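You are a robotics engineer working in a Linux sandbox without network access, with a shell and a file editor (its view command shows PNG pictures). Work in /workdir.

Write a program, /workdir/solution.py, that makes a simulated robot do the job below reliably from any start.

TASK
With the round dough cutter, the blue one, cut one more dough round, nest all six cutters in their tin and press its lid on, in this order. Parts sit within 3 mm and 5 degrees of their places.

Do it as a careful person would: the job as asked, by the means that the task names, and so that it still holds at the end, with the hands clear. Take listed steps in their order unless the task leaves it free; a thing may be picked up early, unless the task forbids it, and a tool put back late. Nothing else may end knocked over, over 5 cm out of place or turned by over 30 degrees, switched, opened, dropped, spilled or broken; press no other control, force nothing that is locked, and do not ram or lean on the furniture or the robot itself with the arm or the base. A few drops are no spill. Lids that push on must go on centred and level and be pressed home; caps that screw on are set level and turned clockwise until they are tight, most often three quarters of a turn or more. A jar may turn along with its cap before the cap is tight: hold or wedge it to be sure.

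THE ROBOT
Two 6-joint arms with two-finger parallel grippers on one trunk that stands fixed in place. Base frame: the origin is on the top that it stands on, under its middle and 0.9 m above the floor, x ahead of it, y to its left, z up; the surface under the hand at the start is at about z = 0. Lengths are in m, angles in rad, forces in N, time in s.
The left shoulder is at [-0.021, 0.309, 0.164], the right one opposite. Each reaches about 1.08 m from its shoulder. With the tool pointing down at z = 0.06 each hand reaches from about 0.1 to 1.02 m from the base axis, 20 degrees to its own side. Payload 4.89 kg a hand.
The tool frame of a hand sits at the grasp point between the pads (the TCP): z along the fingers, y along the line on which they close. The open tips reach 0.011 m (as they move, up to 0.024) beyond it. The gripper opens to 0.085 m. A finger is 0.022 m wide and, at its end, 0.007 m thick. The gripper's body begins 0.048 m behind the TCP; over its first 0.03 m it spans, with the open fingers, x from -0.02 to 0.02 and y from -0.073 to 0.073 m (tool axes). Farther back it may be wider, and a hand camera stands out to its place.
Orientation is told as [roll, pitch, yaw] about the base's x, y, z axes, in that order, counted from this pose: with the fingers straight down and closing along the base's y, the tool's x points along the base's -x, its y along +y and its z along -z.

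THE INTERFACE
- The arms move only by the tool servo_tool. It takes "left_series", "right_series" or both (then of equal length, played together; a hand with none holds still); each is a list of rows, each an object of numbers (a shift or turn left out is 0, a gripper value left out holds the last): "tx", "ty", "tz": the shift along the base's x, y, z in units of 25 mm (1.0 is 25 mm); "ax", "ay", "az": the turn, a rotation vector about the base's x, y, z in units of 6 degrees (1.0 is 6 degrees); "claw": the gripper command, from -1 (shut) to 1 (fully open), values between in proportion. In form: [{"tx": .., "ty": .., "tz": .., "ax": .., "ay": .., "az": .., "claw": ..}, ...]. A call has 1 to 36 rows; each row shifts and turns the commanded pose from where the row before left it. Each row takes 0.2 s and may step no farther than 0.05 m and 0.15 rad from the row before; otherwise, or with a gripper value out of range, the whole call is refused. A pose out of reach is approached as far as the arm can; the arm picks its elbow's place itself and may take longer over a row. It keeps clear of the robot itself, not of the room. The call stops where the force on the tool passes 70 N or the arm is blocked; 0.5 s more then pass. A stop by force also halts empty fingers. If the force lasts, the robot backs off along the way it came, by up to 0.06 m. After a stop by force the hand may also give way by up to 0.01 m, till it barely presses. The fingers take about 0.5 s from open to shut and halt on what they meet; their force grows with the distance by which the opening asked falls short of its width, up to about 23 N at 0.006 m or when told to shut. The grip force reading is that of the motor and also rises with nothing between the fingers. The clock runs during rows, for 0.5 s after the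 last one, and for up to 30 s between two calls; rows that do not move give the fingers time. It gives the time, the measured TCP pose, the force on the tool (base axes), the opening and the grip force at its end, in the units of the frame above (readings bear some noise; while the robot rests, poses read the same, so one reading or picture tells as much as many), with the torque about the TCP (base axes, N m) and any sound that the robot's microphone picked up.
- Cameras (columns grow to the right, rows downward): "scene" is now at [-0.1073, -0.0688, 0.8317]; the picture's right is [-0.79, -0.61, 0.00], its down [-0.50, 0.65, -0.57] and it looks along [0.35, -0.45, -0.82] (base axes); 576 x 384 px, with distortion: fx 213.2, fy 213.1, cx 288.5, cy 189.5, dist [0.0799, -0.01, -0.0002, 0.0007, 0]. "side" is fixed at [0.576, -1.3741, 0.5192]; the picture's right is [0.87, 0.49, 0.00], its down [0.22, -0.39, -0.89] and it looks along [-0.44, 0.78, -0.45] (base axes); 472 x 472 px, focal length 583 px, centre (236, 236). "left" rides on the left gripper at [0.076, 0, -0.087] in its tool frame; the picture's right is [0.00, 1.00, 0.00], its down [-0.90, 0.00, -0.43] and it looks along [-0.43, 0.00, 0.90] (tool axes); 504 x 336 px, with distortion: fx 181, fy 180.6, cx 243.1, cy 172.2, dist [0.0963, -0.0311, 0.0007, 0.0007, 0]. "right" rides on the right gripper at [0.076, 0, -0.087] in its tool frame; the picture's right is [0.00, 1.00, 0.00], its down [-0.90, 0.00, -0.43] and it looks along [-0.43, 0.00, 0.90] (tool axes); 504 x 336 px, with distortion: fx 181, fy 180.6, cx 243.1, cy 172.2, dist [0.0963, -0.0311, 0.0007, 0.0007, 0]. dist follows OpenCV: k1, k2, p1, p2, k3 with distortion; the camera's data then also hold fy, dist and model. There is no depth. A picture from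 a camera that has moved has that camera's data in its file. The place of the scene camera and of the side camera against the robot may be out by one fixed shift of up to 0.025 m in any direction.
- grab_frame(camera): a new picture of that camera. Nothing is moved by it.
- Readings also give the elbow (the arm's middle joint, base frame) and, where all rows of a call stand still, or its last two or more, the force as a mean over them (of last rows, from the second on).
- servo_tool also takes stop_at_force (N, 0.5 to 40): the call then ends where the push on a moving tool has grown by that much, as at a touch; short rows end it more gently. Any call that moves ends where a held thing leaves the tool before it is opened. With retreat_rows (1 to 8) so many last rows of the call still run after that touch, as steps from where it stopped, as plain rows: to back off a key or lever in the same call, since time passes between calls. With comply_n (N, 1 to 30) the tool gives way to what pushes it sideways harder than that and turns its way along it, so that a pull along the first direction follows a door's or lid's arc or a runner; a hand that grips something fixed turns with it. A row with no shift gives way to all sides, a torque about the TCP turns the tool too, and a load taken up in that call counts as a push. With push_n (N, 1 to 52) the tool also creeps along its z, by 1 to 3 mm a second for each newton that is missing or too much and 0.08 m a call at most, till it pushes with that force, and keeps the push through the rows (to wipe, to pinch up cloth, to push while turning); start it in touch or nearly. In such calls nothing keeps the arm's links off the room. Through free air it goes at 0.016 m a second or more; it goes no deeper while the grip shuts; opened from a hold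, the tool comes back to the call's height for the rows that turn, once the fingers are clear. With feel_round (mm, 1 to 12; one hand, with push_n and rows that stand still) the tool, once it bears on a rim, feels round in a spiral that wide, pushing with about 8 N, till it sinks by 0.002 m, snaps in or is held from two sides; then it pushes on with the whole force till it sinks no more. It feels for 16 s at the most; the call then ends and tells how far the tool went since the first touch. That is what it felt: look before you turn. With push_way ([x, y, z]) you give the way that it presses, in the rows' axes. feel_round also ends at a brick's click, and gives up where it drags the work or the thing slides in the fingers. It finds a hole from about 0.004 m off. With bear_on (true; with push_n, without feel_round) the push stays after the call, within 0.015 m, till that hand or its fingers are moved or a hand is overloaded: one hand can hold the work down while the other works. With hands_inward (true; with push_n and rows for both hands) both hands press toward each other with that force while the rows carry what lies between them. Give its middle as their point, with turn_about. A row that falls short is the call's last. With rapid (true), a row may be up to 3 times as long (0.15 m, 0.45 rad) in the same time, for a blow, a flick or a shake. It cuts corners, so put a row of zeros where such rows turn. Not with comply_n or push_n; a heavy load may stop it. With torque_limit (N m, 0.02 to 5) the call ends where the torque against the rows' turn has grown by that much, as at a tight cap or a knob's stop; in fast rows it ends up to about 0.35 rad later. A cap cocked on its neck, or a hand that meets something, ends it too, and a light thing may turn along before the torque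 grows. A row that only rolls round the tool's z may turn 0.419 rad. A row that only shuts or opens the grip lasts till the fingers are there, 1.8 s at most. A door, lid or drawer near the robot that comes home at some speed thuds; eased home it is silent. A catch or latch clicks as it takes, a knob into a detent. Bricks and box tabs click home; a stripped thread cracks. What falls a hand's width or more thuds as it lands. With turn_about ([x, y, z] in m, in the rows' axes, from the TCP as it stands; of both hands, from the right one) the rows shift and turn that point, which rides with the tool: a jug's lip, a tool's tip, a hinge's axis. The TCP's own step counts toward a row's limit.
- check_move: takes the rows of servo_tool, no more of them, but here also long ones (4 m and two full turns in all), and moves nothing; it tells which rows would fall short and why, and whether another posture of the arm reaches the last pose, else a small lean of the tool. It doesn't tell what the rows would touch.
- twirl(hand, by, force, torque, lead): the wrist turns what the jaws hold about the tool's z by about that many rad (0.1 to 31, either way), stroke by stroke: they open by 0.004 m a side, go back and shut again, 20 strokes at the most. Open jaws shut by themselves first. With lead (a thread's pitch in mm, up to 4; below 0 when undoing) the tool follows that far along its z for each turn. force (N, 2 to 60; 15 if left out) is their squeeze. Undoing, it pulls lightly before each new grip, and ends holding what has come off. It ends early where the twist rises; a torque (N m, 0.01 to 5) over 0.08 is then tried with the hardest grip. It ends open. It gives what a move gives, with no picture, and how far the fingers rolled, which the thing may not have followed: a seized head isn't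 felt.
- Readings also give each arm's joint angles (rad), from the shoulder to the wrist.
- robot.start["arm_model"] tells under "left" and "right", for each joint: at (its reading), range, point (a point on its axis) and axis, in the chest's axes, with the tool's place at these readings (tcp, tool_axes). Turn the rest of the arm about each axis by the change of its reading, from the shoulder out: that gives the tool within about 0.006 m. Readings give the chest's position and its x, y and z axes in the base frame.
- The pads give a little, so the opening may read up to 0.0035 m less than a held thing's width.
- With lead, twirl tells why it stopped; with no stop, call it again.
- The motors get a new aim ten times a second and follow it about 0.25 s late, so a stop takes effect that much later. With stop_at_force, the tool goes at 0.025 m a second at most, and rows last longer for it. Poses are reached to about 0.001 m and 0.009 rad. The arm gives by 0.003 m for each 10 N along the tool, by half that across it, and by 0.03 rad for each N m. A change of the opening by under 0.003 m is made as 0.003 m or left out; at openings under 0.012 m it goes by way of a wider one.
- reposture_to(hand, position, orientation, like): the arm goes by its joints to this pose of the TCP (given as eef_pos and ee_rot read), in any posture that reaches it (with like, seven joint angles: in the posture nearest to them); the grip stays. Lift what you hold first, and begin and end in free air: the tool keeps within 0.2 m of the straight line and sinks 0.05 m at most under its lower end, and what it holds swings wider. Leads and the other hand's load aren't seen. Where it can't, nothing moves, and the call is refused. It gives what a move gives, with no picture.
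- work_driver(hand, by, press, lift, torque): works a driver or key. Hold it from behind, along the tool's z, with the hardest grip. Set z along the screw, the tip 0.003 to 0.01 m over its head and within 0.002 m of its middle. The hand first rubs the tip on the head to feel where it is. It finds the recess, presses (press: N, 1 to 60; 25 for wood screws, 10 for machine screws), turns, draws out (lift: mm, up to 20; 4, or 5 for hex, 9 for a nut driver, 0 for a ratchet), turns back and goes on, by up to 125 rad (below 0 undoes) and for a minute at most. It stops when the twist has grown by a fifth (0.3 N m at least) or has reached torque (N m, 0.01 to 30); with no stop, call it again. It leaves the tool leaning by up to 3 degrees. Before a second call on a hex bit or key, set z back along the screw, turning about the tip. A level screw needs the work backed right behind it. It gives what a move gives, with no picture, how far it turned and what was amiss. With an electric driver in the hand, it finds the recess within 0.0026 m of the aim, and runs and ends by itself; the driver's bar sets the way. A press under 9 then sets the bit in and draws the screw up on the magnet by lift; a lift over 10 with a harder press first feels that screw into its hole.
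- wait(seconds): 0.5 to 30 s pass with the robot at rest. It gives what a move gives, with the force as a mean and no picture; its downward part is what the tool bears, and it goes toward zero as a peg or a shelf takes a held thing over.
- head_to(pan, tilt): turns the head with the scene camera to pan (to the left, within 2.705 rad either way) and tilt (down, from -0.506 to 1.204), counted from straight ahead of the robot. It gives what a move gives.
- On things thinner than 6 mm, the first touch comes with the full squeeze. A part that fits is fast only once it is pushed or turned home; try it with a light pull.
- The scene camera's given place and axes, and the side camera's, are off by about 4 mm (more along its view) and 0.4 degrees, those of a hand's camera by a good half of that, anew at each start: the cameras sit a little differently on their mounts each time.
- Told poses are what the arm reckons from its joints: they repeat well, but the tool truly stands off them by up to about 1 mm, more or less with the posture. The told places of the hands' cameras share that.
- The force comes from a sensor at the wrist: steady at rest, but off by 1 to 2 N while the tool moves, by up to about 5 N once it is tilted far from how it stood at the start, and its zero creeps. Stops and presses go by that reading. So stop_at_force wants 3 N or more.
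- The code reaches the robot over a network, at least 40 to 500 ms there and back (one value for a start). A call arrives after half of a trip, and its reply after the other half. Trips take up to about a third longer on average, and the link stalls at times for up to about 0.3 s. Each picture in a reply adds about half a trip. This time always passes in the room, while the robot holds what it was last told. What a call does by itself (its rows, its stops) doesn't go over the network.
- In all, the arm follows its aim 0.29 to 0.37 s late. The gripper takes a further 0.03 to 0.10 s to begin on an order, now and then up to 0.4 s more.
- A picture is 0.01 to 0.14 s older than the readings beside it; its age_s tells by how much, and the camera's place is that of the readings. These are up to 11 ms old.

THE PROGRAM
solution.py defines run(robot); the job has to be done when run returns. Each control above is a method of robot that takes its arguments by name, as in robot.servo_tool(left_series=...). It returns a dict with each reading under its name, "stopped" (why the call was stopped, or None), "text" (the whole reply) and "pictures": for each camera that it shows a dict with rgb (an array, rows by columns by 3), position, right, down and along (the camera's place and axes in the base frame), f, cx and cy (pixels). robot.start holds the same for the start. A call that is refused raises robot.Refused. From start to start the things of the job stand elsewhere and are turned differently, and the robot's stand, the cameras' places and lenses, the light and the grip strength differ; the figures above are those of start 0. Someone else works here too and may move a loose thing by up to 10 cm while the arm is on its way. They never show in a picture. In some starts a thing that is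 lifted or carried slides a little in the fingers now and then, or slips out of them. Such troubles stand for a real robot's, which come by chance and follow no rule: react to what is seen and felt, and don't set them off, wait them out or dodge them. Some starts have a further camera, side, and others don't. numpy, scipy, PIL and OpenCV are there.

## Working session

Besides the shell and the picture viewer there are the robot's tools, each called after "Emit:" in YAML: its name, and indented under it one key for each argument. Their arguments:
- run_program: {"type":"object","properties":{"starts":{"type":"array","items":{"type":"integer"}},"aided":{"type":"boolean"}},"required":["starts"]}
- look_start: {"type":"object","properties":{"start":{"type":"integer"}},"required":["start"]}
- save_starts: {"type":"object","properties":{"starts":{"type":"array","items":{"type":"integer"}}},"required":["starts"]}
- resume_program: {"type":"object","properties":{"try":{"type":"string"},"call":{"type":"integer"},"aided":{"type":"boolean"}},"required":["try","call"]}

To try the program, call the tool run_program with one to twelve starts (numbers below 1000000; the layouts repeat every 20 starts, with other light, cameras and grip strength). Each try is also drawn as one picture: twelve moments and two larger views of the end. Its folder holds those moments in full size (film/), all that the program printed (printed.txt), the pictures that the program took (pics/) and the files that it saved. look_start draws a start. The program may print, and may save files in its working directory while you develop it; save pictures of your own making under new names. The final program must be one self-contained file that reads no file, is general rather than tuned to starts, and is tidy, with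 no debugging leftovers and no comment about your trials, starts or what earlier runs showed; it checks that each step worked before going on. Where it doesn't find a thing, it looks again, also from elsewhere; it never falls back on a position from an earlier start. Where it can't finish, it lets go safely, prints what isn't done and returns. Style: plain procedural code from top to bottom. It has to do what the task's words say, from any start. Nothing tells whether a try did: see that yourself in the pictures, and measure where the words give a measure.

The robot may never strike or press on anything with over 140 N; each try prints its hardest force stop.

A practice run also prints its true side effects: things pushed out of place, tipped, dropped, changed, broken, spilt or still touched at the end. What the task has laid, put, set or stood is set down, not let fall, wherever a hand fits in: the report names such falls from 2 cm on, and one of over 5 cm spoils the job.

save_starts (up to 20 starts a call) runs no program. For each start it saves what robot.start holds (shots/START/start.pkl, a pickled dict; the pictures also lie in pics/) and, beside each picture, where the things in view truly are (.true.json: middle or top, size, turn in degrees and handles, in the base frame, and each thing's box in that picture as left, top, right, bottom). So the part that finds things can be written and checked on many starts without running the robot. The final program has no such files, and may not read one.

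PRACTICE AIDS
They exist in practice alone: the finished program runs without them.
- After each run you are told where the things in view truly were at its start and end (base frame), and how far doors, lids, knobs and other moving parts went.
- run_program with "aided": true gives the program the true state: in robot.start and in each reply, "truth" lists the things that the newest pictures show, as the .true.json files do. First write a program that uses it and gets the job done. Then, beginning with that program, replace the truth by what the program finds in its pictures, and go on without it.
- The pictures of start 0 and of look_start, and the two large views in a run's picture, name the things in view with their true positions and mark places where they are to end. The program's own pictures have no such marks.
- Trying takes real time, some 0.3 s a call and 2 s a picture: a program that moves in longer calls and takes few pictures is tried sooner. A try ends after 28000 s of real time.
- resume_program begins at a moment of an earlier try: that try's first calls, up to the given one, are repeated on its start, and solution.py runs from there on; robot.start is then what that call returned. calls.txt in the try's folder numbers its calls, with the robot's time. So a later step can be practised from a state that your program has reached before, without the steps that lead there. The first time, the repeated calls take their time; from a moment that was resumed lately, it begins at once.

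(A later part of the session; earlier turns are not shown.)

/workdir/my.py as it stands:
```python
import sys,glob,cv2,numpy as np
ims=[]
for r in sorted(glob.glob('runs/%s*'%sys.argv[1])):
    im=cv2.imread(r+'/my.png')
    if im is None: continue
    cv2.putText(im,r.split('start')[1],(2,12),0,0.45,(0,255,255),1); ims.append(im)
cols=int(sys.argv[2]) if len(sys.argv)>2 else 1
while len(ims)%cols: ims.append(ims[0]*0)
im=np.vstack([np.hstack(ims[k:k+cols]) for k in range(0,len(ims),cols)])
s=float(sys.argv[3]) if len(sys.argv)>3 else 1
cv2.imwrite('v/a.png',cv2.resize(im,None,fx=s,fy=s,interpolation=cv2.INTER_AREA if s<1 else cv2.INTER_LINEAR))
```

```bash
cd /workdir; ls; wc -l core.py; cat mk.sh; python3 my.py 067 2 1.5
```

```text
core.py
core_v1.py
core_v2.py
core_v3.py
core_v4.py
creep.py
cstat.py
cutlog.py
cutprobe.py
cuts.py
d408.py
dbg.py
ed.py
ee.py
ee2.py
em.py
en.py
en2.py
en3.py
en4.py
en5.pkl
en5.py
en6.pkl
en6.py
en7.py
en8.py
es.py
es2.py
et.py
ev.py
expics.pkl
fin.py
fp.py
gm.py
lib0.py
lib1.py
lib2.py
mk.sh
mke.py
mkn.py
mont.py
mv.py
mv2.py
my.py
nestpics.pkl
nu.py
odd.sh
ov.py
pics
pk.py
pp.py
probe.py
probe_cuts.py
probe_many.py
runs
setup_probe.py
shots
shw.py
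solution.py
srch.py
st.py
st2.py
start0
supics.pkl
t1.py
t2.py
t3.py
t4.py
tb.py
tr.py
truth.py
tv.py
tv2.py
tv3.py
tv4.py
v
variants.py
vis.py
x1.py
951 core.py
#!/bin/bash
cd /workdir
(cat core.py; echo "_WRAP='go feel holds spot measure nest_offset fit_circle dough_around side_for take_slanted carry_slanted examine find shows put_lid_on check_nest carry finger_in press_through round_is_cut take_cutter tin_is_there put_in_tin shift_from_inside shift_from_outside shift_from_above nest calibrate_camera take_lid press_home'.split()"; cat dbg.py; [ -n "$1" ] && cat $1) > solution.py
python3 -c "import ast;ast.parse(open('solution.py').read())"
```

```bash
cd /workdir; sed -n 1,420p core.py
```

```text
"""Cut one dough round with the blue cutter, nest the six cutters in their tin, press its lid on."""
import math
from types import SimpleNamespace

import cv2
import numpy as np
from scipy.spatial.transform import Rotation as Rot

DEG = math.pi / 180

# ---------------------------------------------------------------- the robot and the things

BASE = {"left": np.array([0.06, 0.42]), "right": np.array([0.06, -0.42])}  # first joint axes
CAMERA_OFFSET = np.array([-0.076, 0, 0.087])  # from the TCP, for a hand that points down
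FULLY_OPEN = 0.085

HEIGHT = 0.034  # of every cutter: a plain lower half and a narrower, fluted upper half
TIN_R, TIN_TOP, TIN_FLOOR = 0.0605, 0.043, 0.004
LID_R, LID_TOP, LID_SEAT, LID_HUE, KNOB_WIDTH = 0.0655, 0.010, 0.034, 207, 0.0275
DOUGH_TOP, MAT_TOP = 0.008, 0.001
CARRY = 0.06  # height of a carried thing's foot: over the tin's rim even if it slides in the fingers
LOW, HIGH = 0.075, 0.29  # heights of the TCP for a close look and for a survey
GRID = 0.002  # cell size of plan views

# In the order of nesting. hold: height of the fingertips over the foot; held: opening when
# gripped; release: height of the fingertips when it is let go in the tin. The two widest are
# pinched by their wall. Only the two smallest leave room for fingers between them and the next.
CUTTERS = {
    "giant": SimpleNamespace(r=0.0555, hue=262, span=28, hold=0.022, held=0.0035, release=0.0445),
    "wide": SimpleNamespace(r=0.0475, hue=122, span=38, hold=0.021, held=0.0035, release=0.0395),
    "tiny": SimpleNamespace(r=0.0165, hue=20, span=12, hold=0.010, held=0.032, release=0.0145),
    "small": SimpleNamespace(r=0.0235, hue=44, span=13, hold=0.012, held=0.046, release=0.0165),
    "round": SimpleNamespace(r=0.0305, hue=205, span=28, hold=0.021, held=0.056, release=0.0395),
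    "large": SimpleNamespace(r=0.0395, hue=336, span=15, hold=0.021, held=0.074, release=0.0395),
}

# Places from which a hand camera surveys the part of the counter that its arm reaches.
LOOKOUTS = {"left": list(np.array([(0.36, -0.27), (0.32, -0.12), (0.45, -0.15), (0.33, -0.37)])),
            "right": list(np.array([(0.17, -0.78), (0.02, -0.74), (0.3, -0.56), (0.12, -1), (0.33, -0.85), (0.33, -0.3)]))}

now = SimpleNamespace()  # what is known at the moment; run() sets it up


class GiveUp(Exception):
    """The job cannot be finished; the message tells why."""


# ---------------------------------------------------------------- moving

def rotation(yaw, lean):
    return Rot.from_euler("ZY", [yaw, lean])


def wrap(angle):
    return (angle + math.pi) % (2 * math.pi) - math.pi


def heading(angle):
    return np.array([math.cos(angle), math.sin(angle)])


def polar(hand, point):
    """Azimuth and distance of a point from that arm's first joint."""
    x, y = np.asarray(point)[:2] - BASE[hand]
    return math.atan2(y, x), math.hypot(x, y)


def pose(hand):
    return np.array(now.reply[hand + "_eef_pos"]), Rot.from_euler("xyz", now.reply[hand + "_ee_rot"])


def width(hand):
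    return now.reply[hand + "_width"]


def tip_reach(opening):
    """How far the fingertips stand beyond the TCP at this opening."""
    return math.sqrt(0.0575 ** 2 - (opening / 2 - 0.0057) ** 2) - 0.033


def tcp_for(xy, z, yaw, lean, opening):
    """The TCP that puts the point between the fingertips at xy, z."""
    return np.array([*xy, z]) + rotation(yaw, lean).apply([0, 0, tip_reach(opening)])


def lean_for(*points):
    """Close to its own base, the right hand reaches the counter only if it leans outward."""
    nearest = min(polar("right", p)[1] for p in points)
    return float(np.clip((0.25 - nearest) * 250, 0, 25)) * DEG


def row(shift=(0, 0, 0), turn=(0, 0, 0), opening=None):
    values = [*(np.asarray(shift) / 0.025), *(np.asarray(turn) / (6 * DEG))]
    result = dict(zip(("tx", "ty", "tz", "ax", "ay", "az"), map(float, values)))
    if opening is not None:
        result["claw"] = float(np.clip(2 * opening / FULLY_OPEN - 1, -1, 1))
    return result


def play(hand, rows, **options):
    """Runs the rows and returns why they were stopped, or an empty string."""
    for first in range(0, len(rows), 36):
        now.reply = now.robot.servo_tool(**{hand + "_series": rows[first:first + 36]}, **options)
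        if now.reply["stopped"]:
            if "left the tool" in now.reply["stopped"]:
                print(f"A thing slipped out of the {hand} hand.")
            return now.reply["stopped"]
    return ""


def rows_to(hand, target, yaw, lean, opening, pace):
    """Rows from the measured pose to the target, on an arc round the arm's base."""
    place, turn = pose(hand)
    yaw_now, lean_now, _ = turn.as_euler("ZYX")
    (azimuth_now, distance_now), (azimuth, distance) = polar(hand, place), polar(hand, target)
    first = np.array([azimuth_now, distance_now, place[2], wrap(yaw_now - azimuth_now), lean_now])
    change = np.array([azimuth, distance, target[2], wrap(yaw - azimuth), lean]) - first
    length = math.hypot(change[0] * max(distance, distance_now), change[1], change[2])
    count = max(1, math.ceil(length / pace), math.ceil(math.hypot(change[0] + change[3], change[4]) / pace / 3.5))
    rows = []
    for k in range(1, count + 1):
        a, d, z, relative_yaw, tilt = first + change * k / count
        next_place, next_turn = np.array([*(BASE[hand] + d * heading(a)), z]), rotation(a + relative_yaw, tilt)
        rows.append(row(next_place - place, (next_turn * turn.inv()).as_rotvec(), opening))
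        place, turn = next_place, next_turn
    return rows


def go(hand, target, yaw, lean, opening=None, pace=0.035, tolerance=0.002):
    """Moves through free air and tells whether the hand got there."""
    for _ in range(4):
        stopped = play(hand, rows_to(hand, target, yaw, lean, opening, pace))
        place, turn = pose(hand)
        miss = np.linalg.norm(place - target) + max(0, (turn * rotation(yaw, lean).inv()).magnitude() - 0.02)
        if miss < tolerance or (stopped and "left the tool" not in stopped):
            break
    return miss < max(tolerance, 0.003)


def reaches(hand, target, yaw, lean):
    answer = now.robot.check_move(**{hand + "_series": rows_to(hand, target, yaw, lean, None, 0.1)})
    return "fall short" not in answer["text"]


def feel(hand, target, yaw, lean, force=6):
    """Moves slowly until it arrives or touches something; returns the distance that is left."""
    play(hand, rows_to(hand, target, yaw, lean, None, 0.02), stop_at_force=force)
    return float(np.linalg.norm(pose(hand)[0] - target))


def rise(hand, z):
    """Straight up to at least this height of the TCP."""
    place, turn = pose(hand)
    yaw, lean, _ = turn.as_euler("ZYX")
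    return place[2] > z - 0.002 or go(hand, np.array([*place[:2], z]), yaw, lean, pace=0.02)


def grip(hand, opening):
    play(hand, [row(opening=opening), row()])


def holds(hand, held):
    return max(0.0015, held - 0.0075) < width(hand) < held + 0.006


def park(hand):
    """Out of the other arm's way. This also turns the right shoulder away from the mat."""
    azimuth = -135 * DEG if hand == "right" else -50 * DEG
    rise(hand, 0.12)
    go(hand, np.array([*(BASE[hand] + 0.45 * heading(azimuth)), 0.3]), azimuth, 0, tolerance=0.02)


# ---------------------------------------------------------------- seeing

def look(hand):
    """A picture from the hand's camera, with the camera's place corrected."""
    pic = dict(now.robot.grab_frame(camera=hand)["pictures"][hand])
    pic["position"] = np.array(pic["position"]) + pose(hand)[1].apply(now.camera_shift[hand])
    pic["hsv"] = cv2.split(cv2.cvtColor(pic["rgb"].astype(np.float32) / 255, cv2.COLOR_RGB2HSV))
    now.picture = pic
    return pic


def project(pic, points):
    """Pixels of base-frame points; those that the lens cannot show land outside the picture."""
    p = (points - pic["position"]) @ np.array([pic["right"], pic["down"], pic["along"]]).T
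    depth = np.maximum(p[..., 2], 1e-4)
    x, y = p[..., 0] / depth, p[..., 1] / depth
    k1, k2, p1, p2, k3 = pic.get("dist", np.zeros(5))
    rr = x * x + y * y
    gain = 1 + rr * (k1 + rr * (k2 + rr * k3))
    u = pic["f"] * (x * gain + 2 * p1 * x * y + p2 * (rr + 2 * x * x)) + pic["cx"]
    v = pic.get("fy", pic["f"]) * (y * gain + p1 * (rr + 2 * y * y) + 2 * p2 * x * y) + pic["cy"]
    return np.where((rr < 3)[..., None], np.stack([u, v], -1), -99).astype(np.float32)


def sample(pic, image, xy, z):
    """The image's values at an array of places on the level z."""
    points = np.concatenate([xy, np.full(xy.shape[:-1] + (1,), z)], -1)
    return cv2.remap(image, project(pic, points), None, cv2.INTER_LINEAR)


def grid(centre, half):
    steps = np.arange(-round(half / GRID), round(half / GRID) + 1) * GRID
    return np.stack(np.meshgrid(centre[0] + steps, centre[1] + steps, indexing="ij"), -1)


def rays(count):
    return np.array([heading(2 * math.pi * k / count) for k in range(count)])


def ramp(x, low, high):
    return np.clip((x - low) / (high - low), 0, 1).astype(np.float32)


def hue_window(pic, hue, span):
    return ramp(np.abs((pic["hsv"][0] - hue + 180) % 360 - 180), span + 4, span - 4)


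def hue_mask(pic, hue, span):
    _, s, v = pic["hsv"]
    return hue_window(pic, hue, span) * ramp(s, 0.2, 0.35) * ramp(s * v, 0.06, 0.12)


def colour_mask(pic, name):
    if name == "lid":
        return hue_mask(pic, LID_HUE, 20)
    mask = hue_mask(pic, CUTTERS[name].hue, CUTTERS[name].span)
    if name != "round":
        return mask
    red, _, blue = cv2.split(pic["rgb"].astype(np.float32))  # on the red mat its thin wall is only pale lilac
    blueness = (blue - red) / (blue + red + 40)
    ground = cv2.morphologyEx(blueness, cv2.MORPH_OPEN, np.ones((15, 15)))
    return np.maximum(mask, ramp(blueness, -0.04, 0.04) * ramp(blueness - ground, 0.07, 0.16))


def whiteness(pic):
    return pic["rgb"].min(2).astype(np.float32) / 255


def band_mean(plan, inner, outer):
    """Mean of a plan view over a ring-shaped band round each of its cells."""
    r = np.linalg.norm(grid((0, 0), outer + GRID), axis=-1)
    kernel = ramp(r, inner - GRID / 2, inner + GRID / 2) * ramp(r, outer + GRID / 2, outer - GRID / 2)
    return cv2.filter2D(plan, -1, kernel / kernel.sum(), borderType=cv2.BORDER_CONSTANT)


def cutter_scores(pic, name, xy):
    """An upright cutter has its colour all round at three levels, and none beyond or within its wall.

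    From straight above the wall may mirror the ground, so the top edge alone counts too."""
    mask, r = colour_mask(pic, name), CUTTERS[name].r
    levels = ((0.008, r - 0.001), (0.017, r - 0.001), (0.031, r - 0.004))
    plans = [sample(pic, mask, xy, z) for z, _ in levels]
    wall = np.mean([band_mean(plan, r - 0.001, r + 0.001) for plan, (_, r) in zip(plans, levels)], 0)
    edge = band_mean(sample(pic, cv2.dilate(mask, np.ones((3, 3))), xy, HEIGHT), r - 0.0045, r - 0.0025)
    filled = band_mean(plans[1], -GRID, 0.006) if r > 0.025 else 0
    return np.maximum(wall, 0.55 * edge + 0.45 * wall) - band_mean(np.min(plans, 0), r + 0.005, r + 0.012) - 0.5 * filled


def lid_scores(pic, xy):
    plan = sample(pic, colour_mask(pic, "lid"), xy, LID_TOP)
    return band_mean(plan, 0.035, LID_R - 0.003) - band_mean(plan, LID_R + 0.005, LID_R + 0.012)


def tin_scores(pic, xy):
    """The tin has a bright rim all round that falls off outward, and is not blue inside."""
    white = cv2.dilate(whiteness(pic), np.ones((3, 3)))
    plan = np.log(sample(pic, white, xy, TIN_TOP) + 0.15)
    seen = cv2.erode(sample(pic, np.ones_like(white), xy, TIN_TOP), np.ones((5, 5)))
    gx, gy = cv2.Sobel(plan, -1, 0, 1, scale=0.25), cv2.Sobel(plan, -1, 1, 0, scale=0.25)
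    score = np.zeros_like(plan)
    for u in rays(48):
        fall = ramp(-(gx * u[0] + gy * u[1]) - np.abs(gx * u[1] - gy * u[0]), 0.05, 0.25) * seen
        shift = np.round(u * (TIN_R + 0.001) / GRID).astype(int)
        score += np.roll(cv2.dilate(fall, np.ones((3, 3))), -shift, (0, 1)) / 48
    blue = sample(pic, colour_mask(pic, "lid"), xy, TIN_TOP)
    return cv2.blur(score, (3, 3)) - band_mean(blue, 0.02, TIN_R - 0.01)


def spot(pic, name, near, within):
    """The likeliest place of a thing near a point, and a score that goes up to 1."""
    xy = grid(near, within + 0.08)
    if name == "tin":
        scores = tin_scores(pic, xy)
    elif name == "lid":
        scores = lid_scores(pic, xy)
    else:
        scores = cutter_scores(pic, name, xy)
    if name == "tiny":  # the lid's wooden knob has its size and nearly its colour
        scores -= cv2.dilate(ramp(lid_scores(pic, xy), 0.3, 0.7), np.ones((15, 15)))
    scores[np.linalg.norm(xy - near, axis=-1) > within] = -1
    best = np.unravel_index(np.argmax(scores), scores.shape)
    return xy[best], float(scores[best])


def shows(pic, name, centre, z):
    """Whether a cutter's colour is seen all round its wall at this place and level."""
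    return sample(pic, colour_mask(pic, name), centre + (CUTTERS[name].r - 0.004) * rays(36)[None], z).mean() > 0.6


def fit_circle(pic, feature, centre, z, radius, spans, tolerance):
    """The level circle along which a feature falls outward: centre, radius and the share found."""
    outward, centre = rays(180), np.array(centre, float)
    basis = np.c_[outward, np.ones(len(outward))]
    for span in spans:
        r = radius + np.arange(-span - 0.001, span + 0.001, 0.0002)
        profiles = sample(pic, feature, centre + outward[:, None] * r[:, None], z)
        fall = -np.diff(cv2.GaussianBlur(profiles, (0, 0), 3, sigmaY=0.1), axis=1)[:, 4:-4]
        edge = r[4 + fall.argmax(1)] + 0.0001
        clear = fall.max(1) > max(0.002, 0.2 * np.median(fall.max(1)))
        fit = np.array([0, 0, np.median(edge)])
        for scale in (4, 3, 2, 1.5, 1.5, 1.5):
            weight = clear * np.maximum(0, 1 - ((edge - basis @ fit) / (scale * tolerance)) ** 2)
            fit = np.linalg.lstsq(basis * weight[:, None], edge * weight, rcond=None)[0]
        share = float(np.mean(clear & (np.abs(edge - basis @ fit) < tolerance)))
        if share < 0.2:
            break
        centre, radius = centre + fit[:2], fit[2]
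    return centre, radius, share


def measure(pic, name, near):
    """The exact centre of a thing that stands upright under the camera, else None."""
    if name == "tin":
        feature, z, radius, tolerance = whiteness(pic), TIN_TOP, TIN_R, 0.001
    elif name == "lid":
        feature, z, radius, tolerance = colour_mask(pic, name), LID_TOP, LID_R + 0.001, 0.001
    else:
        feature, z, radius, tolerance = colour_mask(pic, name), HEIGHT, CUTTERS[name].r * 0.955, 0.002
    fits = [fit_circle(pic, feature, start, z, radius, (0.004, 0.003, 0.003), tolerance)
            for start in (near, *(near + 0.004 * rays(6)))]
    centre, found, share = max(fits, key=lambda fit: fit[2])
    return centre if share > 0.6 and abs(found - radius) < 0.001 + 0.07 * radius else None


def nest_offset(pic, name, tin):
    """How far a cutter that stands on the tin's floor is off the tin's middle, else None."""
    cutter, top = CUTTERS[name], HEIGHT + TIN_FLOOR
    h, s, v = pic["hsv"]
    brightness = 1.6 if name == "giant" else 0.6  # the tin's wall mirrors the giant's colour
    feature = (v * (brightness + s * np.cos((h - cutter.hue) * DEG))).astype(np.float32)
    colour = hue_window(pic, cutter.hue, 48 if cutter.r > 0.03 else 25) * ramp(s, 0.1, 0.2)
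    least_step = 0.22 if name in ("small", "round") else 0  # the bare floor can have their hues, but no edge
    near = spot(pic, name, tin, 0.045 - cutter.r)[0] if cutter.r < 0.035 else tin
    radius, best_share, offset = cutter.r - 0.003, 0.75, None
    for start, span in ((tin, 0.003), (near, 0.003), (near, 0.005)):
        centre, found, share = fit_circle(pic, feature, start, top, radius, (span, 0.003, 0.003), 0.002)
        wall, beyond = (centre + (found + outward) * rays(72)[None] for outward in (-0.001, 0.0015))
        inside, outside = sample(pic, feature, wall, top), sample(pic, feature, beyond, top)
        distinct = sample(pic, colour, wall, top).mean() > 0.15 and np.median(inside - outside) > least_step * inside.mean()
        on_floor = abs(found - radius - 0.0005) < 0.0015 + 0.03 * radius
        if share > best_share and distinct and on_floor:
            best_share, offset = share, centre - tin
    return offset


# ---------------------------------------------------------------- finding things

def view_yaw(hand, xy):
    """The hand keeps away from the right arm's base and from what stands farther back."""
    if hand == "left":
        return 0.0
    azimuth, distance = polar(hand, xy)
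    return azimuth - 90 * DEG if distance > 0.27 else azimuth


def hover(hand, xy, z=LOW, yaw=None):
    """Puts the hand's camera straight over xy, travelling on the higher level, and takes a picture."""
    yaw, lean = view_yaw(hand, xy) if yaw is None else yaw, 15 * DEG
    over = xy - rotation(yaw, lean).apply(CAMERA_OFFSET)[:2]
    rise(hand, z)
    if pose(hand)[0][2] > z + 0.1:
        go(hand, np.array([*over, HIGH]), yaw, lean, FULLY_OPEN, tolerance=0.02)
    go(hand, np.array([*over, z]), yaw, lean, FULLY_OPEN, tolerance=0.004)
    return look(hand)


def examine(hand, name, near, yaw=None):
    """Follows a thing from where it was last seen until it stands still. Its exact centre, or None."""
    for _ in range(4):
        found, score = spot(hover(hand, near, yaw=yaw), name, near, 0.13)
        distance = np.linalg.norm(found - near)
        if score < (0.3 if distance < 0.03 else 0.6):
            break
        centre = measure(now.picture, name, found) if distance < 0.015 else None
        if centre is not None and np.linalg.norm(centre - near) < 0.007:
            again = measure(look(hand), name, centre)
            if again is not None and np.linalg.norm(again - centre) < 0.001:
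                return (centre + again) / 2
        near = found if centre is None else centre
    return None


def beside(hand, point):
    """A place from which a survey picture shows the point's thing a little from the side."""
    azimuth, distance = polar(hand, point)
    return point + (0.12 if distance < 0.42 else -0.12) * heading(azimuth)


def find(hand, name):
    """The exact centre of an upright thing: at its last place, else wherever a survey shows it."""
    last = now.places.get(name)
    centre = None if last is None else examine(hand, name, last)
    for lookout in ([] if last is None else [beside(hand, last)]) + LOOKOUTS[hand]:
        if centre is not None:
            break
        found, score = spot(hover(hand, lookout, HIGH), name, lookout, 0.3)
        if 0.45 < score < 0.78:
            found, score = spot(hover(hand, beside(hand, found), HIGH), name, found, 0.015)
        if score > 0.62:
            centre = examine(hand, name, found)
    if centre is not None:
        now.places[name] = centre
    return centre


def survey():
    """Rough places of the tin, the lid and the cutters, from high up."""
    best = {name: 0.55 for name in ("tin", "lid", *CUTTERS) if name not in now.places}
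```

```bash
cd /workdir; sed -n 420,900p core.py
```

```text
    best = {name: 0.55 for name in ("tin", "lid", *CUTTERS) if name not in now.places}
    for lookout in LOOKOUTS["right"]:
        pic = hover("right", lookout, HIGH)
        for name in best:
            found, score = spot(pic, name, lookout, 0.3)
            if score > best[name]:
                now.places[name], best[name] = found, score
        if min(best.values()) > 0.7:
            break


def calibrate_camera(hand, name, turn):
    """Looks at a thing that was just found from another side: the camera's mounting error turns along."""
    centre, first_turn = now.places[name], pose(hand)[1]
    other = examine(hand, name, centre, view_yaw(hand, centre) + turn)
    again = examine(hand, name, centre)
    if other is None or again is None or np.linalg.norm(again - centre) > 0.0015:
        return False
    error = np.linalg.solve(np.eye(2) - rotation(turn, 0).as_matrix()[:2, :2], other - centre)
    if np.linalg.norm(error) > 0.008:
        return False
    now.camera_shift[hand] = now.camera_shift[hand] + first_turn.inv().apply([*error, 0])
    now.places[name] = centre + error
    return True


def calibrate_right_camera():
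    for name in ("lid", "large", "wide", "lid"):
        centre = find("right", name)
        if centre is not None and polar("right", centre)[1] > 0.3 and calibrate_camera("right", name, math.pi):
            return
    raise GiveUp("the right hand's camera could not be checked")


# ---------------------------------------------------------------- cutting

def clearance(mask):
    return cv2.distanceTransform(mask.astype(np.uint8), cv2.DIST_L2, cv2.DIST_MASK_PRECISE) * GRID


def opened(mask, radius):
    """The part of a mask that discs of this radius cover."""
    return clearance(clearance(mask) < radius) <= radius


def map_board():
    """A plan of the mat: room on whole dough, room on bare mat, and distance from cut rounds."""
    for lookout in LOOKOUTS["left"]:
        pic = hover("left", lookout, HIGH)
        xy = grid(lookout, 0.42)
        rgb = pic["rgb"].astype(np.float32)
        redness = sample(pic, (rgb[..., 0] - rgb[..., 1]) / (rgb[..., 0] + rgb[..., 1] + 10), xy, DOUGH_TOP)
        light = sample(pic, rgb.min(2), xy, DOUGH_TOP)
        red = (redness > 0.15) & (sample(pic, hue_window(pic, 0, 14), xy, DOUGH_TOP) > 0.5)
        _, labels, stats, _ = cv2.connectedComponentsWithStats(opened(~opened(~red, 0.008), 0.01).astype(np.uint8))
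        bare = (labels > 0) & (stats[labels, cv2.CC_STAT_AREA] * GRID ** 2 > 0.008)
        if not bare.any():
            continue
        mat = cv2.fillConvexPoly(np.zeros(bare.shape, np.uint8), cv2.convexHull(cv2.findNonZero(bare.astype(np.uint8))), 1) > 0
        groove = light < 0.85 * cv2.morphologyEx(light, cv2.MORPH_CLOSE, np.ones((5, 5)))
        blue = sample(pic, colour_mask(pic, "round"), xy, DOUGH_TOP) > 0.3
        pale = mat & (redness < 0.15) & (light > 60) & ~groove & ~blue
        room = clearance(pale)
        if room.max() > 0.045:
            lumps = opened(pale, 0.02) & ~opened(pale, 0.036)
            place, score = spot(pic, "round", lookout, 0.3)
            if score > 0.55:
                now.places["round"] = place
            return SimpleNamespace(xy=xy, pale=pale, room=room, bare=clearance(bare), from_lumps=clearance(~opened(lumps, 0.01)))
    raise GiveUp("no dough was found")


def at(board, plan, point):
    i, j = np.clip(np.round((point - board.xy[0, 0]) / GRID).astype(int), 0, len(plan) - 1)
    return plan[i, j]


def best_cell(board, merit):
    return board.xy[np.unravel_index(np.argmax(merit), merit.shape)]


def dough_around(pic, centre, inner, outer, darkest=50):
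    """The share of the directions in which a band round the centre shows nothing but dough."""
    band = centre + rays(72)[:, None] * np.arange(inner, outer, 0.001)[:, None]
    rgb = sample(pic, pic["rgb"], band, DOUGH_TOP).astype(np.float32)
    redness = (rgb[..., 0] - rgb[..., 1]) / (rgb[..., 0] + rgb[..., 1] + 10)
    return float(np.mean(((np.abs(redness) < 0.15) & (rgb.min(2) > darkest)).all(1)))


def side_for(board, centre, sides=(90, 100, 80, 110, 70, 120, 60, 50, 40)):
    """The side from which the left hand reaches the place, and neither hand meets an older round."""
    def merit(side):
        camera, far_finger = centre + 0.115 * heading(side), centre - 0.1 * heading(side)
        return min(0.03, at(board, board.from_lumps, camera), at(board, board.from_lumps, far_finger))
    choices = sorted((degrees * DEG for degrees in sides), key=merit, reverse=True)
    return next((side for side in choices if reaches("left", *slanted(centre, 0, side))), choices[0])


def slanted(centre, foot, side):
    """The pose in which the left hand holds the blue cutter, leaving its top open for a finger."""
    return np.array([*centre, foot + 0.033]), side - math.pi, -50 * DEG


def take_slanted(centre, foot, side):
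    rise("left", 0.12)
    go("left", *slanted(centre, 0.09, side), FULLY_OPEN)
    if go("left", *slanted(centre, foot + 0.05, side)) and shows(look("left"), "round", centre, foot + HEIGHT / 2):
        if feel("left", *slanted(centre, foot, side)) < 0.003:
            grip("left", 0)
            if holds("left", 0.060):
                return True
    leave_slanted()
    return False


def carry_slanted(centre, foot, side):
    """Carries the blue cutter just clear of the dough and lowers it; tells if it is still held."""
    rise("left", 0.06)
    if holds("left", 0.060):
        go("left", *slanted(centre, 0.027, side), pace=0.025)
    if holds("left", 0.060):
        feel("left", *slanted(centre, foot, side), force=4)
    now.places["round"] = pose("left")[0][:2]
    return holds("left", 0.060)


def leave_slanted():
    grip("left", FULLY_OPEN)
    rise("left", 0.12)


def finger_pose(centre, side, back, z):
    """A pose of the open right hand; with back = 0, its near finger is over the blue cutter."""
    return np.array([*(centre - (0.054 + back) * heading(side)), z]), side - 90 * DEG, 0


def finger_in(centre, side):
    """Lowers one right finger through the blue cutter to just over the dough."""
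    go("right", *finger_pose(centre, side, 0.06, 0.27), FULLY_OPEN, tolerance=0.01)
    go("right", *finger_pose(centre, side, 0.046, 0.066))
    return (feel("right", *finger_pose(centre, side, 0, 0.066), force=5) < 0.003
            and feel("right", *finger_pose(centre, side, 0, 0.0215), force=5) < 0.004)


def finger_out(centre, side):
    rise("right", 0.071)
    go("right", *finger_pose(centre, side, 0.066, 0.08))
    rise("right", 0.27)
    park("right")


def press_through():
    """Presses the held cutter slowly down until the mat stops it; tells if it sank into the dough."""
    start = pose("left")[0][2]
    for force in (10, 22):
        play("left", [row((0, 0, -0.0007))] * 25, stop_at_force=force)
        depth = start - pose("left")[0][2]
        if depth > DOUGH_TOP - MAT_TOP - 0.0007:
            break
    return depth > 0.004


def stamp(centre, side):
    """Presses the cutter and draws it up past the finger, until the round is seen to stay behind."""
    through = False
    for _ in range(4):
        go("left", *slanted(centre, DOUGH_TOP, side), pace=0.008)
        through = press_through() or through
        play("left", [row((0, 0, 0.005))] * 4)
        go("left", *slanted(centre, 0.025, side), pace=0.008)
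        in_sight = centre + 0.01 * heading(side)  # the part of the round that shows in the cutter's shade
        if not holds("left", 0.060) or dough_around(look("left"), in_sight, 0.002, 0.011, darkest=25) > 0.97:
            break
    return through


def free_dough(board):
    """A place with whole dough far round it, for the sheet may creep under the cutter."""
    return best_cell(board, 10 * np.minimum(board.room, 0.06) - np.linalg.norm(board.xy - (0.2, 0), axis=-1))


def free_mat(board):
    """A place on bare mat that the right hand reaches well."""
    distance = np.linalg.norm(board.xy - BASE["right"], axis=-1)
    astray = np.linalg.norm(board.xy - BASE["right"] - 0.28 * heading(-17 * DEG), axis=-1)
    return best_cell(board, 5 * np.minimum(board.bare, 0.05) + 5 * np.minimum(distance, 0.26) - astray)


def round_is_cut(centre):
    """A groove runs all round the place, and the round lies inside it."""
    pic = hover("left", centre)
    green = pic["rgb"][..., 1].astype(np.float32) / 255
    found, radius, share = fit_circle(pic, green, centre, DOUGH_TOP, 0.029, (0.007, 0.004, 0.003), 0.0012)
    return share > 0.6 and abs(radius - 0.028) < 0.005 and dough_around(pic, found, 0.005, 0.02) > 0.6


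def cut_round():
    """The left hand presses the cutter; a right finger keeps the round down as it is drawn out."""
    park("right")
    board, cut_at, through = map_board(), None, False
    for _ in range(10):
        centre = find("left", "round")
        if centre is None:
            break
        in_groove = cut_at is not None and np.linalg.norm(centre - cut_at) < 0.008
        on_dough = not in_groove and (at(board, board.room, centre) > 0.02
                                      or dough_around(now.picture, centre, 0.004, 0.016) > 0.5)
        if cut_at is None and on_dough and calibrate_camera("left", "round", -90 * DEG):
            centre = now.places["round"]
        side = side_for(board, centre)
        if not take_slanted(centre, DOUGH_TOP if on_dough else MAT_TOP, side):
            continue
        if cut_at is None:  # one that comes from the mat is first stood on the dough and taken afresh
            centre, side = free_dough(board), side_for(board, free_dough(board))
            if not carry_slanted(centre, DOUGH_TOP + (0.004 if on_dough else 0), side) or not on_dough:
                leave_slanted()
                continue
        if cut_at is None or in_groove:
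            ready = finger_in(centre, side) and holds("left", 0.060)
            if ready:
                cut_at, through = centre, stamp(centre, side) or through
            finger_out(centre, side)
            if not ready:
                leave_slanted()
                continue
        put_aside = carry_slanted(free_mat(board), MAT_TOP, side_for(board, free_mat(board)))
        leave_slanted()
        if not put_aside:
            continue
        seen = round_is_cut(cut_at)
        if seen or through:
            if not seen:
                now.doubts.append("the cutter went through the dough, but the round was not seen lying there")
            park("left")
            return
        board, cut_at = map_board(), None
    raise GiveUp("the blue cutter could not be found, pressed through the dough or put down again")


# ---------------------------------------------------------------- nesting

def wall_offset(name):
    """How far from its middle a cutter is gripped: the two widest are pinched by their wall."""
    return CUTTERS[name].r - 0.0043 if 2 * CUTTERS[name].r > FULLY_OPEN else 0.0


def cutter_pose(name, centre, tips, yaw, lean):
    """The right hand's pose on a cutter at this centre, with the fingertips at this height."""
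    point = centre + wall_offset(name) * heading(yaw + 90 * DEG)
    return tcp_for(point, tips, yaw, lean, CUTTERS[name].held), yaw, lean


def tin_yaw(name):
    azimuth, _ = polar("right", now.places["tin"])
    return azimuth - 90 * DEG if wall_offset(name) else view_yaw("right", now.places["tin"])


def grasp_yaws(name, centre):
    """Yaws at which the hand reaches the cutter, those with room for the fingers first."""
    azimuth, _ = polar("right", centre)
    radii = {"tin": TIN_R, "lid": LID_R, **{other: cutter.r for other, cutter in CUTTERS.items()}}
    others = [(place, radii[other]) for other, place in now.places.items() if other != name and other not in now.nested]
    choices = []
    for degrees in (-90, -60, -120, -30, 0, -150, 30, 60, 90):
        yaw = azimuth + degrees * DEG
        across = heading(yaw + 90 * DEG)
        fingers = [centre + sign * (CUTTERS[name].r + 0.014) * across for sign in ((1,) if wall_offset(name) else (1, -1))]
        room = min(np.linalg.norm(finger - place) - radius for finger in fingers for place, radius in others)
        reached = polar("right", centre + wall_offset(name) * across)[1] > 0.26 or (degrees == 0 and not wall_offset(name))
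        choices.append((not reached, -min(room, 0.024), len(choices), yaw))
    return [choice[-1] for choice in sorted(choices)]


def take_cutter(name, centre, foot, yaw, lean, spare):
    """Grips a cutter, coming down with the fingers this much wider than it; tells if it is held."""
    cutter = CUTTERS[name]
    opening = 0.02 if wall_offset(name) else min(FULLY_OPEN, 2 * cutter.r + spare)
    if go("right", *cutter_pose(name, centre, 0.052, yaw, lean), opening, tolerance=0.0007):
        if feel("right", *cutter_pose(name, centre, foot + cutter.hold, yaw, lean)) < 0.003:
            grip("right", 0)
            if holds("right", cutter.held):
                return True
            grip("right", opening)
    rise("right", 0.078)
    return False


def let_go():
    """Opens only a little, for the next cutter is near, and leaves straight up."""
    grip("right", max(0.0125, width("right") + 0.006))
    rise("right", 0.078)


def lower_into_tin(name, aim, yaw, lean):
    """Lowers the held cutter to its place; tells whether nothing was in its way."""
    tips = CUTTERS[name].release + (0.011 * math.sin(lean) if CUTTERS[name].release > HEIGHT else 0)
    return feel("right", *cutter_pose(name, aim, tips, yaw, lean), force=5) < 0.010


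def tin_is_there():
    pic = look("right")
    centre, _, share = fit_circle(pic, whiteness(pic), now.places["tin"], TIN_TOP, TIN_R, (0.004, 0.003), 0.001)
    return share > 0.3 and np.linalg.norm(centre - now.places["tin"]) < 0.005


def trim():
    """Against the error with which the cutters that were gripped across have landed so far."""
    return -np.sum(now.landing_errors, 0) / (len(now.landing_errors) + 1) + np.zeros(2)


def carry(held, lifted, over):
    """Lifts what the right hand holds and takes it across; tells if it is still in the fingers."""
    go("right", *lifted, pace=0.02)
    if holds("right", held):
        go("right", *over, pace=0.03, tolerance=0.0007)
    return holds("right", held)


def put_in_tin(name, centre, attempt):
    """Fetches a cutter that stands outside the tin; tells whether it was let go at its place."""
    cutter, pic = CUTTERS[name], now.picture
    for other in now.places:
        if other not in (name, "tin", *now.nested):
            found, score = spot(pic, other, centre, 0.16)
            if score > 0.7:
                now.places[other] = found
    foot = DOUGH_TOP if name == "round" and dough_around(pic, centre, 0.039, 0.043) > 0.5 else 0.0
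    aim, yaw = now.places["tin"] + trim(), grasp_yaws(name, centre)[attempt % 3]
    lean = 0.0 if wall_offset(name) else lean_for(centre, aim)
    if not take_cutter(name, centre, foot, yaw, lean, 0.014):
        return False
    lifted = cutter_pose(name, centre, CARRY + cutter.hold, yaw, lean)
    over = cutter_pose(name, aim, CARRY + cutter.hold, tin_yaw(name), lean)
    if carry(cutter.held, lifted, over):
        if tin_is_there() and lower_into_tin(name, aim, tin_yaw(name), lean):
            now.places[name] = aim
            let_go()
            return True
        if carry(cutter.held, over, lifted):
            feel("right", *cutter_pose(name, centre, foot + cutter.hold, yaw, lean), force=4)
            let_go()
            return False
    now.places[name] = pose("right")[0][:2]
    rise("right", HIGH)
    return False


def shift_from_inside(name, offset, aim):
    """Opens the fingers gently inside one of the two widest cutters and moves it to the aim."""
    yaw, lean, opening = view_yaw("right", aim), lean_for(aim), 2 * CUTTERS[name].r - 0.029
    tips, narrow = aim - 0.015 * math.tan(lean) * heading(yaw), opening - 0.018
    if go("right", tcp_for(tips + offset, 0.052, yaw, lean, narrow), yaw, lean, narrow, tolerance=0.0007):
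        if feel("right", tcp_for(tips + offset, 0.027, yaw, lean, opening), yaw, lean) < 0.003:
            play("right", [row(opening=step) for step in np.linspace(narrow, opening, 5)] + [row()] * 2)
            go("right", tcp_for(tips, 0.027, yaw, lean, opening), yaw, lean, tolerance=0.0007)
            grip("right", narrow)
    rise("right", 0.078)


def shift_from_outside(name, offset, aim):
    """Takes one of the two smallest cutters again inside the tin and stands it at the aim."""
    yaw, lean = view_yaw("right", aim), lean_for(aim, aim + offset)
    if take_cutter(name, aim + offset, TIN_FLOOR, yaw, lean, 0.006):
        go("right", *cutter_pose(name, aim, CUTTERS[name].release + 0.003, yaw, lean), pace=0.01, tolerance=0.0007)
        lower_into_tin(name, aim, yaw, lean)
        let_go()


def shift_from_above(name, offset, aim):
    """Sets both fingertips on the rim of a cutter that has no room beside it, and slides it."""
    yaw, lean, opening = view_yaw("right", aim), lean_for(aim), 2 * CUTTERS[name].r - 0.0175
    stroke = -offset * (1 + 0.0006 / np.linalg.norm(offset))  # the pads give a little before it follows
    if go("right", tcp_for(aim - stroke / 2, 0.046, yaw, lean, opening), yaw, lean, opening, tolerance=0.0007):
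        if feel("right", tcp_for(aim - stroke / 2, 0.035, yaw, lean, opening), yaw, lean, force=3) < 0.007:
            play("right", [row((*stroke / 2, 0))] * 2 + [row()] * 2, push_n=3, push_way=[0, 0, -1])
    rise("right", 0.078)


def inspect_tin():
    """Measures the tin anew, which leaves a picture of it from above."""
    if find("right", "tin") is None:
        raise GiveUp("the tin was not found")


def offset_in_tin(name):
    return nest_offset(now.picture, name, now.places["tin"])


def get_into_tin(name):
    """Fetches a cutter until it stands in the tin; returns how far it is seen to be off the middle."""
    for attempt in range(8):
        centre = find("right", name)
        if centre is None:
            break
        placed = put_in_tin(name, centre, attempt)
        inspect_tin()
        offset = offset_in_tin(name)
        if offset is not None:
            if placed and not wall_offset(name) and np.linalg.norm(offset) < 0.004:
                now.landing_errors.append(offset - trim())
            return offset
        if placed:  # it was felt to go in; check_nest looks for it once more
            return np.zeros(2)
    raise GiveUp(f"the {name} cutter could not be found or put into the tin")


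def centre_in_tin(name, offset, shift, tolerance):
    """Shifts a cutter to the tin's middle; each time it aims against the error that was left."""
    bias = trim()
    for _ in range(4):
        if np.linalg.norm(offset) < tolerance:
            break
        shift(name, offset, now.places["tin"] + bias)
        inspect_tin()
        offset = offset_in_tin(name)
        if offset is None:
            offset = get_into_tin(name)
        elif np.linalg.norm(offset) < 0.003:
            bias = bias - 0.6 * offset


def nest(name):
    shift = shift_from_inside if wall_offset(name) else shift_from_outside if name in ("tiny", "small") else shift_from_above
    centre_in_tin(name, get_into_tin(name), shift, 0.0015)
    now.nested.append(name)


def check_nest():
    """Sets right a cutter that a later one has pushed aside, then checks all six."""
    for name in CUTTERS:
        offset = offset_in_tin(name)
        if offset is not None and name != "giant":
            centre_in_tin(name, offset, shift_from_above, 0.0023)
    for name in CUTTERS:
        offset = offset_in_tin(name)
        if offset is None or np.linalg.norm(offset) > 0.003:
            now.doubts.append(f"the {name} cutter was not seen within 3 mm of the tin's middle")


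# ---------------------------------------------------------------- the lid

def knob_pose(centre, foot, yaw, lean):
    return tcp_for(centre, foot + 0.017, yaw, lean, KNOB_WIDTH), yaw, lean


def take_lid(centre, yaw, lean):
    if go("right", *knob_pose(centre, 0.038, yaw, lean), 0.05, tolerance=0.0007):
        if feel("right", *knob_pose(centre, 0, yaw, lean)) < 0.003:
            grip("right", 0)
            if holds("right", KNOB_WIDTH):
                return True
            grip("right", 0.05)
    rise("right", 0.078)
    return False


def heard_snap():
    return any(line.startswith("heard") and "snap" in line for line in now.reply["text"].splitlines())


def press_home():
    """Pushes harder and harder until the lid is heard to snap on."""
    for force in (12, 20, 28, 36, 44, 52):
        play("right", [row()] * 8, push_n=force, push_way=[0, 0, -1])
        if heard_snap():
            return True
    return False


def put_lid_on(centre, leeway):
    """Fetches the lid and presses it home. If it does not sink over the rim, it is taken back."""
    aim = now.places["tin"] + trim()
    yaw, over_tin, lean = view_yaw("right", centre), view_yaw("right", aim), lean_for(centre, aim)
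    if not take_lid(centre, yaw, lean):
        return False
    lifted, over = knob_pose(centre, CARRY, yaw, lean), knob_pose(aim, CARRY, over_tin, lean)
    snapped = False
    if carry(KNOB_WIDTH, lifted, over):
        short = feel("right", *knob_pose(aim, LID_SEAT - 0.01, over_tin, lean), force=5) - 0.01
        snapped = heard_snap() or (holds("right", KNOB_WIDTH) and -0.005 < short < leeway and press_home())
        if not snapped and carry(KNOB_WIDTH, over, lifted):
```

```bash
cd /workdir; sed -n 900,960p core.py; cat dbg.py; cat my.py; cat cuts.py; cat odd.sh; cat fin.py
```

```text
        if not snapped and carry(KNOB_WIDTH, over, lifted):
            feel("right", *knob_pose(centre, 0, yaw, lean), force=4)
    now.places["lid"] = pose("right")[0][:2]
    grip("right", 0.05)
    rise("right", 0.13)
    return snapped


def close_tin():
    for attempt in range(8):
        centre = find("right", "lid")
        if centre is None:
            break
        if put_lid_on(centre, 0.006 + 0.002 * min(attempt, 3)):
            return
        inspect_tin()
    raise GiveUp("the lid could not be found or pressed home")


# ---------------------------------------------------------------- the job

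def stand_clear():
    """Sets down whatever a hand still holds, and leaves both hands high over the counter."""
    for hand in BASE:
        if now.reply[hand + "_gripper_force"] > 8:
            place, turn = pose(hand)
            feel(hand, np.array([*place[:2], 0.03]), *turn.as_euler("ZYX")[:2], force=4)
            grip(hand, width(hand) + 0.01)
        rise(hand, 0.2)


def run(robot):
    now.robot, now.reply, now.camera_shift = robot, robot.start, {hand: np.zeros(3) for hand in BASE}
    now.places, now.nested, now.landing_errors, now.doubts = {}, [], [], []
    to_do = ["cut a round", *(f"nest the {name} cutter" for name in CUTTERS), "press the lid on"]
    try:
        cut_round()
        to_do.pop(0)
        survey()
        calibrate_right_camera()
        inspect_tin()
        for name in CUTTERS:
            nest(name)
            to_do.pop(0)
        check_nest()
        close_tin()
        print("Done: a round is cut, the six cutters are nested and the lid is on.")
    except (GiveUp, robot.Refused) as reason:
        print(f"Stopped, for {reason}. Not done: {', '.join(to_do)}.")
    for doubt in now.doubts:
        print("In doubt:", doubt)
    stand_clear()


# ======== practice wrapper
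import pickle as _pk, sys as _sys, traceback as _tb
_run = run
_G = SimpleNamespace(n=0, truth={}, pics=[], log=[], calls=0)
def _log(*a): _G.log.append('[%d c%d p%d] ' % (now.reply['clock'], _G.calls, _G.n) + ' '.join(str(x) for x in a))
def _fmt(x):
    if isinstance(x, np.ndarray): return str(np.round(x, 4).tolist())
    if isinstance(x, float): return '%.4f' % x
    if isinstance(x, tuple): return '(' + ','.join(_fmt(i) for i in x) + ')'
    if isinstance(x, (dict, SimpleNamespace)): return '.'
    return str(x)
def _wrap(name):
    f = globals()[name]
    def g(*a, **k):
        r = f(*a, **k)
        extra = ''
        if name in ('measure', 'nest_offset') and r is not None:
            key = {'tin': 'cutter tin', 'lid': 'cutter tin lid'}.get(a[1], a[1] + ' dough cutter')
            if key in _G.truth:
                t = np.array(_G.truth[key]['centre'][:2])
                if name == 'nest_offset': t = t - _G.truth['cutter tin']['centre'][:2]
                extra = 'err %s' % ((r - t) * 1e3).round(1).tolist()
        if name in ('feel',): extra = 'F %s z %s' % (now.reply[a[0] + '_force'], now.reply[a[0] + '_eef_pos'][2])
        if name in ('holds',): extra = 'w %s' % width(a[0])
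        if name == 'go' and r: return r
        _log(name, *[_fmt(x) for x in a if not isinstance(x, (dict, SimpleNamespace, tuple)) and np.ndim(x) < 2], '->', _fmt(r), extra)
        return r
    globals()[name] = g
for _n in _WRAP:
    if _n in globals(): _wrap(_n)
class _Proxy:
    def __init__(s, r): s.r = r; s.start = r.start; s.Refused = r.Refused
    def __getattr__(s, k):
        f = getattr(s.r, k)
        def g(**kw):
            r = f(**kw); _G.calls += 1
            if r.get('truth'): _G.truth.update({t['name']: t for t in r['truth']})
            if k == 'grab_frame':
                _G.n += 1
                _G.pics.append(dict(pic=r['pictures'][kw['camera']], truth=r.get('truth'), cam=kw['camera'], shift=now.camera_shift[kw['camera']], call=_G.calls,
                                    last={a: b for a, b in now.reply.items() if a not in ('pictures', 'truth', 'arm_model')}))
            else:
                if r.get('stopped'): _log('STOP', r['stopped'][:110])
                for l in r['text'].split('\n'):
                    if l.startswith('heard'): _log(l)
            return r
        return g
def run(robot):
    try:
        _run(_Proxy(robot))
    except Exception:
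        print(_tb.format_exc()[-400:])
    finally:
        _pk.dump(_G.pics, open('pics.pkl', 'wb')); open('log.txt', 'w').write('\n'.join(_G.log) + '\n')
import sys,glob,cv2,numpy as np
ims=[]
for r in sorted(glob.glob('runs/%s*'%sys.argv[1])):
    im=cv2.imread(r+'/my.png')
    if im is None: continue
    cv2.putText(im,r.split('start')[1],(2,12),0,0.45,(0,255,255),1); ims.append(im)
cols=int(sys.argv[2]) if len(sys.argv)>2 else 1
while len(ims)%cols: ims.append(ims[0]*0)
im=np.vstack([np.hstack(ims[k:k+cols]) for k in range(0,len(ims),cols)])
s=float(sys.argv[3]) if len(sys.argv)>3 else 1
cv2.imwrite('v/a.png',cv2.resize(im,None,fx=s,fy=s,interpolation=cv2.INTER_AREA if s<1 else cv2.INTER_LINEAR))
import sys,glob,cv2
from mont import mont
ims=[];lab=[]
for r in sorted(glob.glob('runs/%s*'%sys.argv[1])):
    f=sorted(glob.glob(r+'/pics/*left.png')+glob.glob(r+'/pics/*left.jpg'))
    im=cv2.imread(f[-1]); ims.append(im[30:240,130:370].copy()); lab.append(r.split('start')[1])
mont(ims,'v/a.png',5 if len(ims)<=10 else 6,1.0,lab)
#!/bin/bash
# irregular events of runs
for r in "$@"; do echo "== $r"; grep -E "\-> False|examine.*None|find.*None|left the tool|shift_from|nest_offset.*None|heard|blocked" runs/$r/log.txt | grep -v "heard: snap" | cut -c1-130; done
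# true offsets (mm) of each cutter at the last nest picture, and measured ones
import sys,glob,os
from tb import *
from pp import pics
N=list(CUTTERS)
for f in sorted(glob.glob('runs/%s*/pics.pkl'%sys.argv[1])):
    run=os.path.basename(os.path.dirname(f)); T={};best=None
    for k,p in enumerate(pics(run),1):
        T.update({t['name']:t for t in p['truth'] or []})
        if 'cutter tin' not in T or not all(KEY(n) in T for n in N): continue
        c=np.array(T['cutter tin']['centre'][:2])
        if all(np.linalg.norm(np.array(T[KEY(n)]['centre'])-[*c,0.021])<0.012 for n in N) and np.linalg.norm(np.array(p['pic']['position'][:2])-c)<0.012:
            pic=prep(p['pic']); pic['position']=pic['position']+Rot.from_euler('xyz',p['last']['right_ee_rot']).apply(p['shift'])
            now.nested=N; t=measure(pic,'tin',c)
            m={n:nest_offset(pic,n,t) for n in N}
            print(run,' '.join('%s %.1f/%s'%(n[0],np.linalg.norm(np.array(T[KEY(n)]['centre'][:2])-c)*1e3,'-' if m[n] is None else '%.1f'%(np.linalg.norm(m[n])*1e3)) for n in N)); break
```

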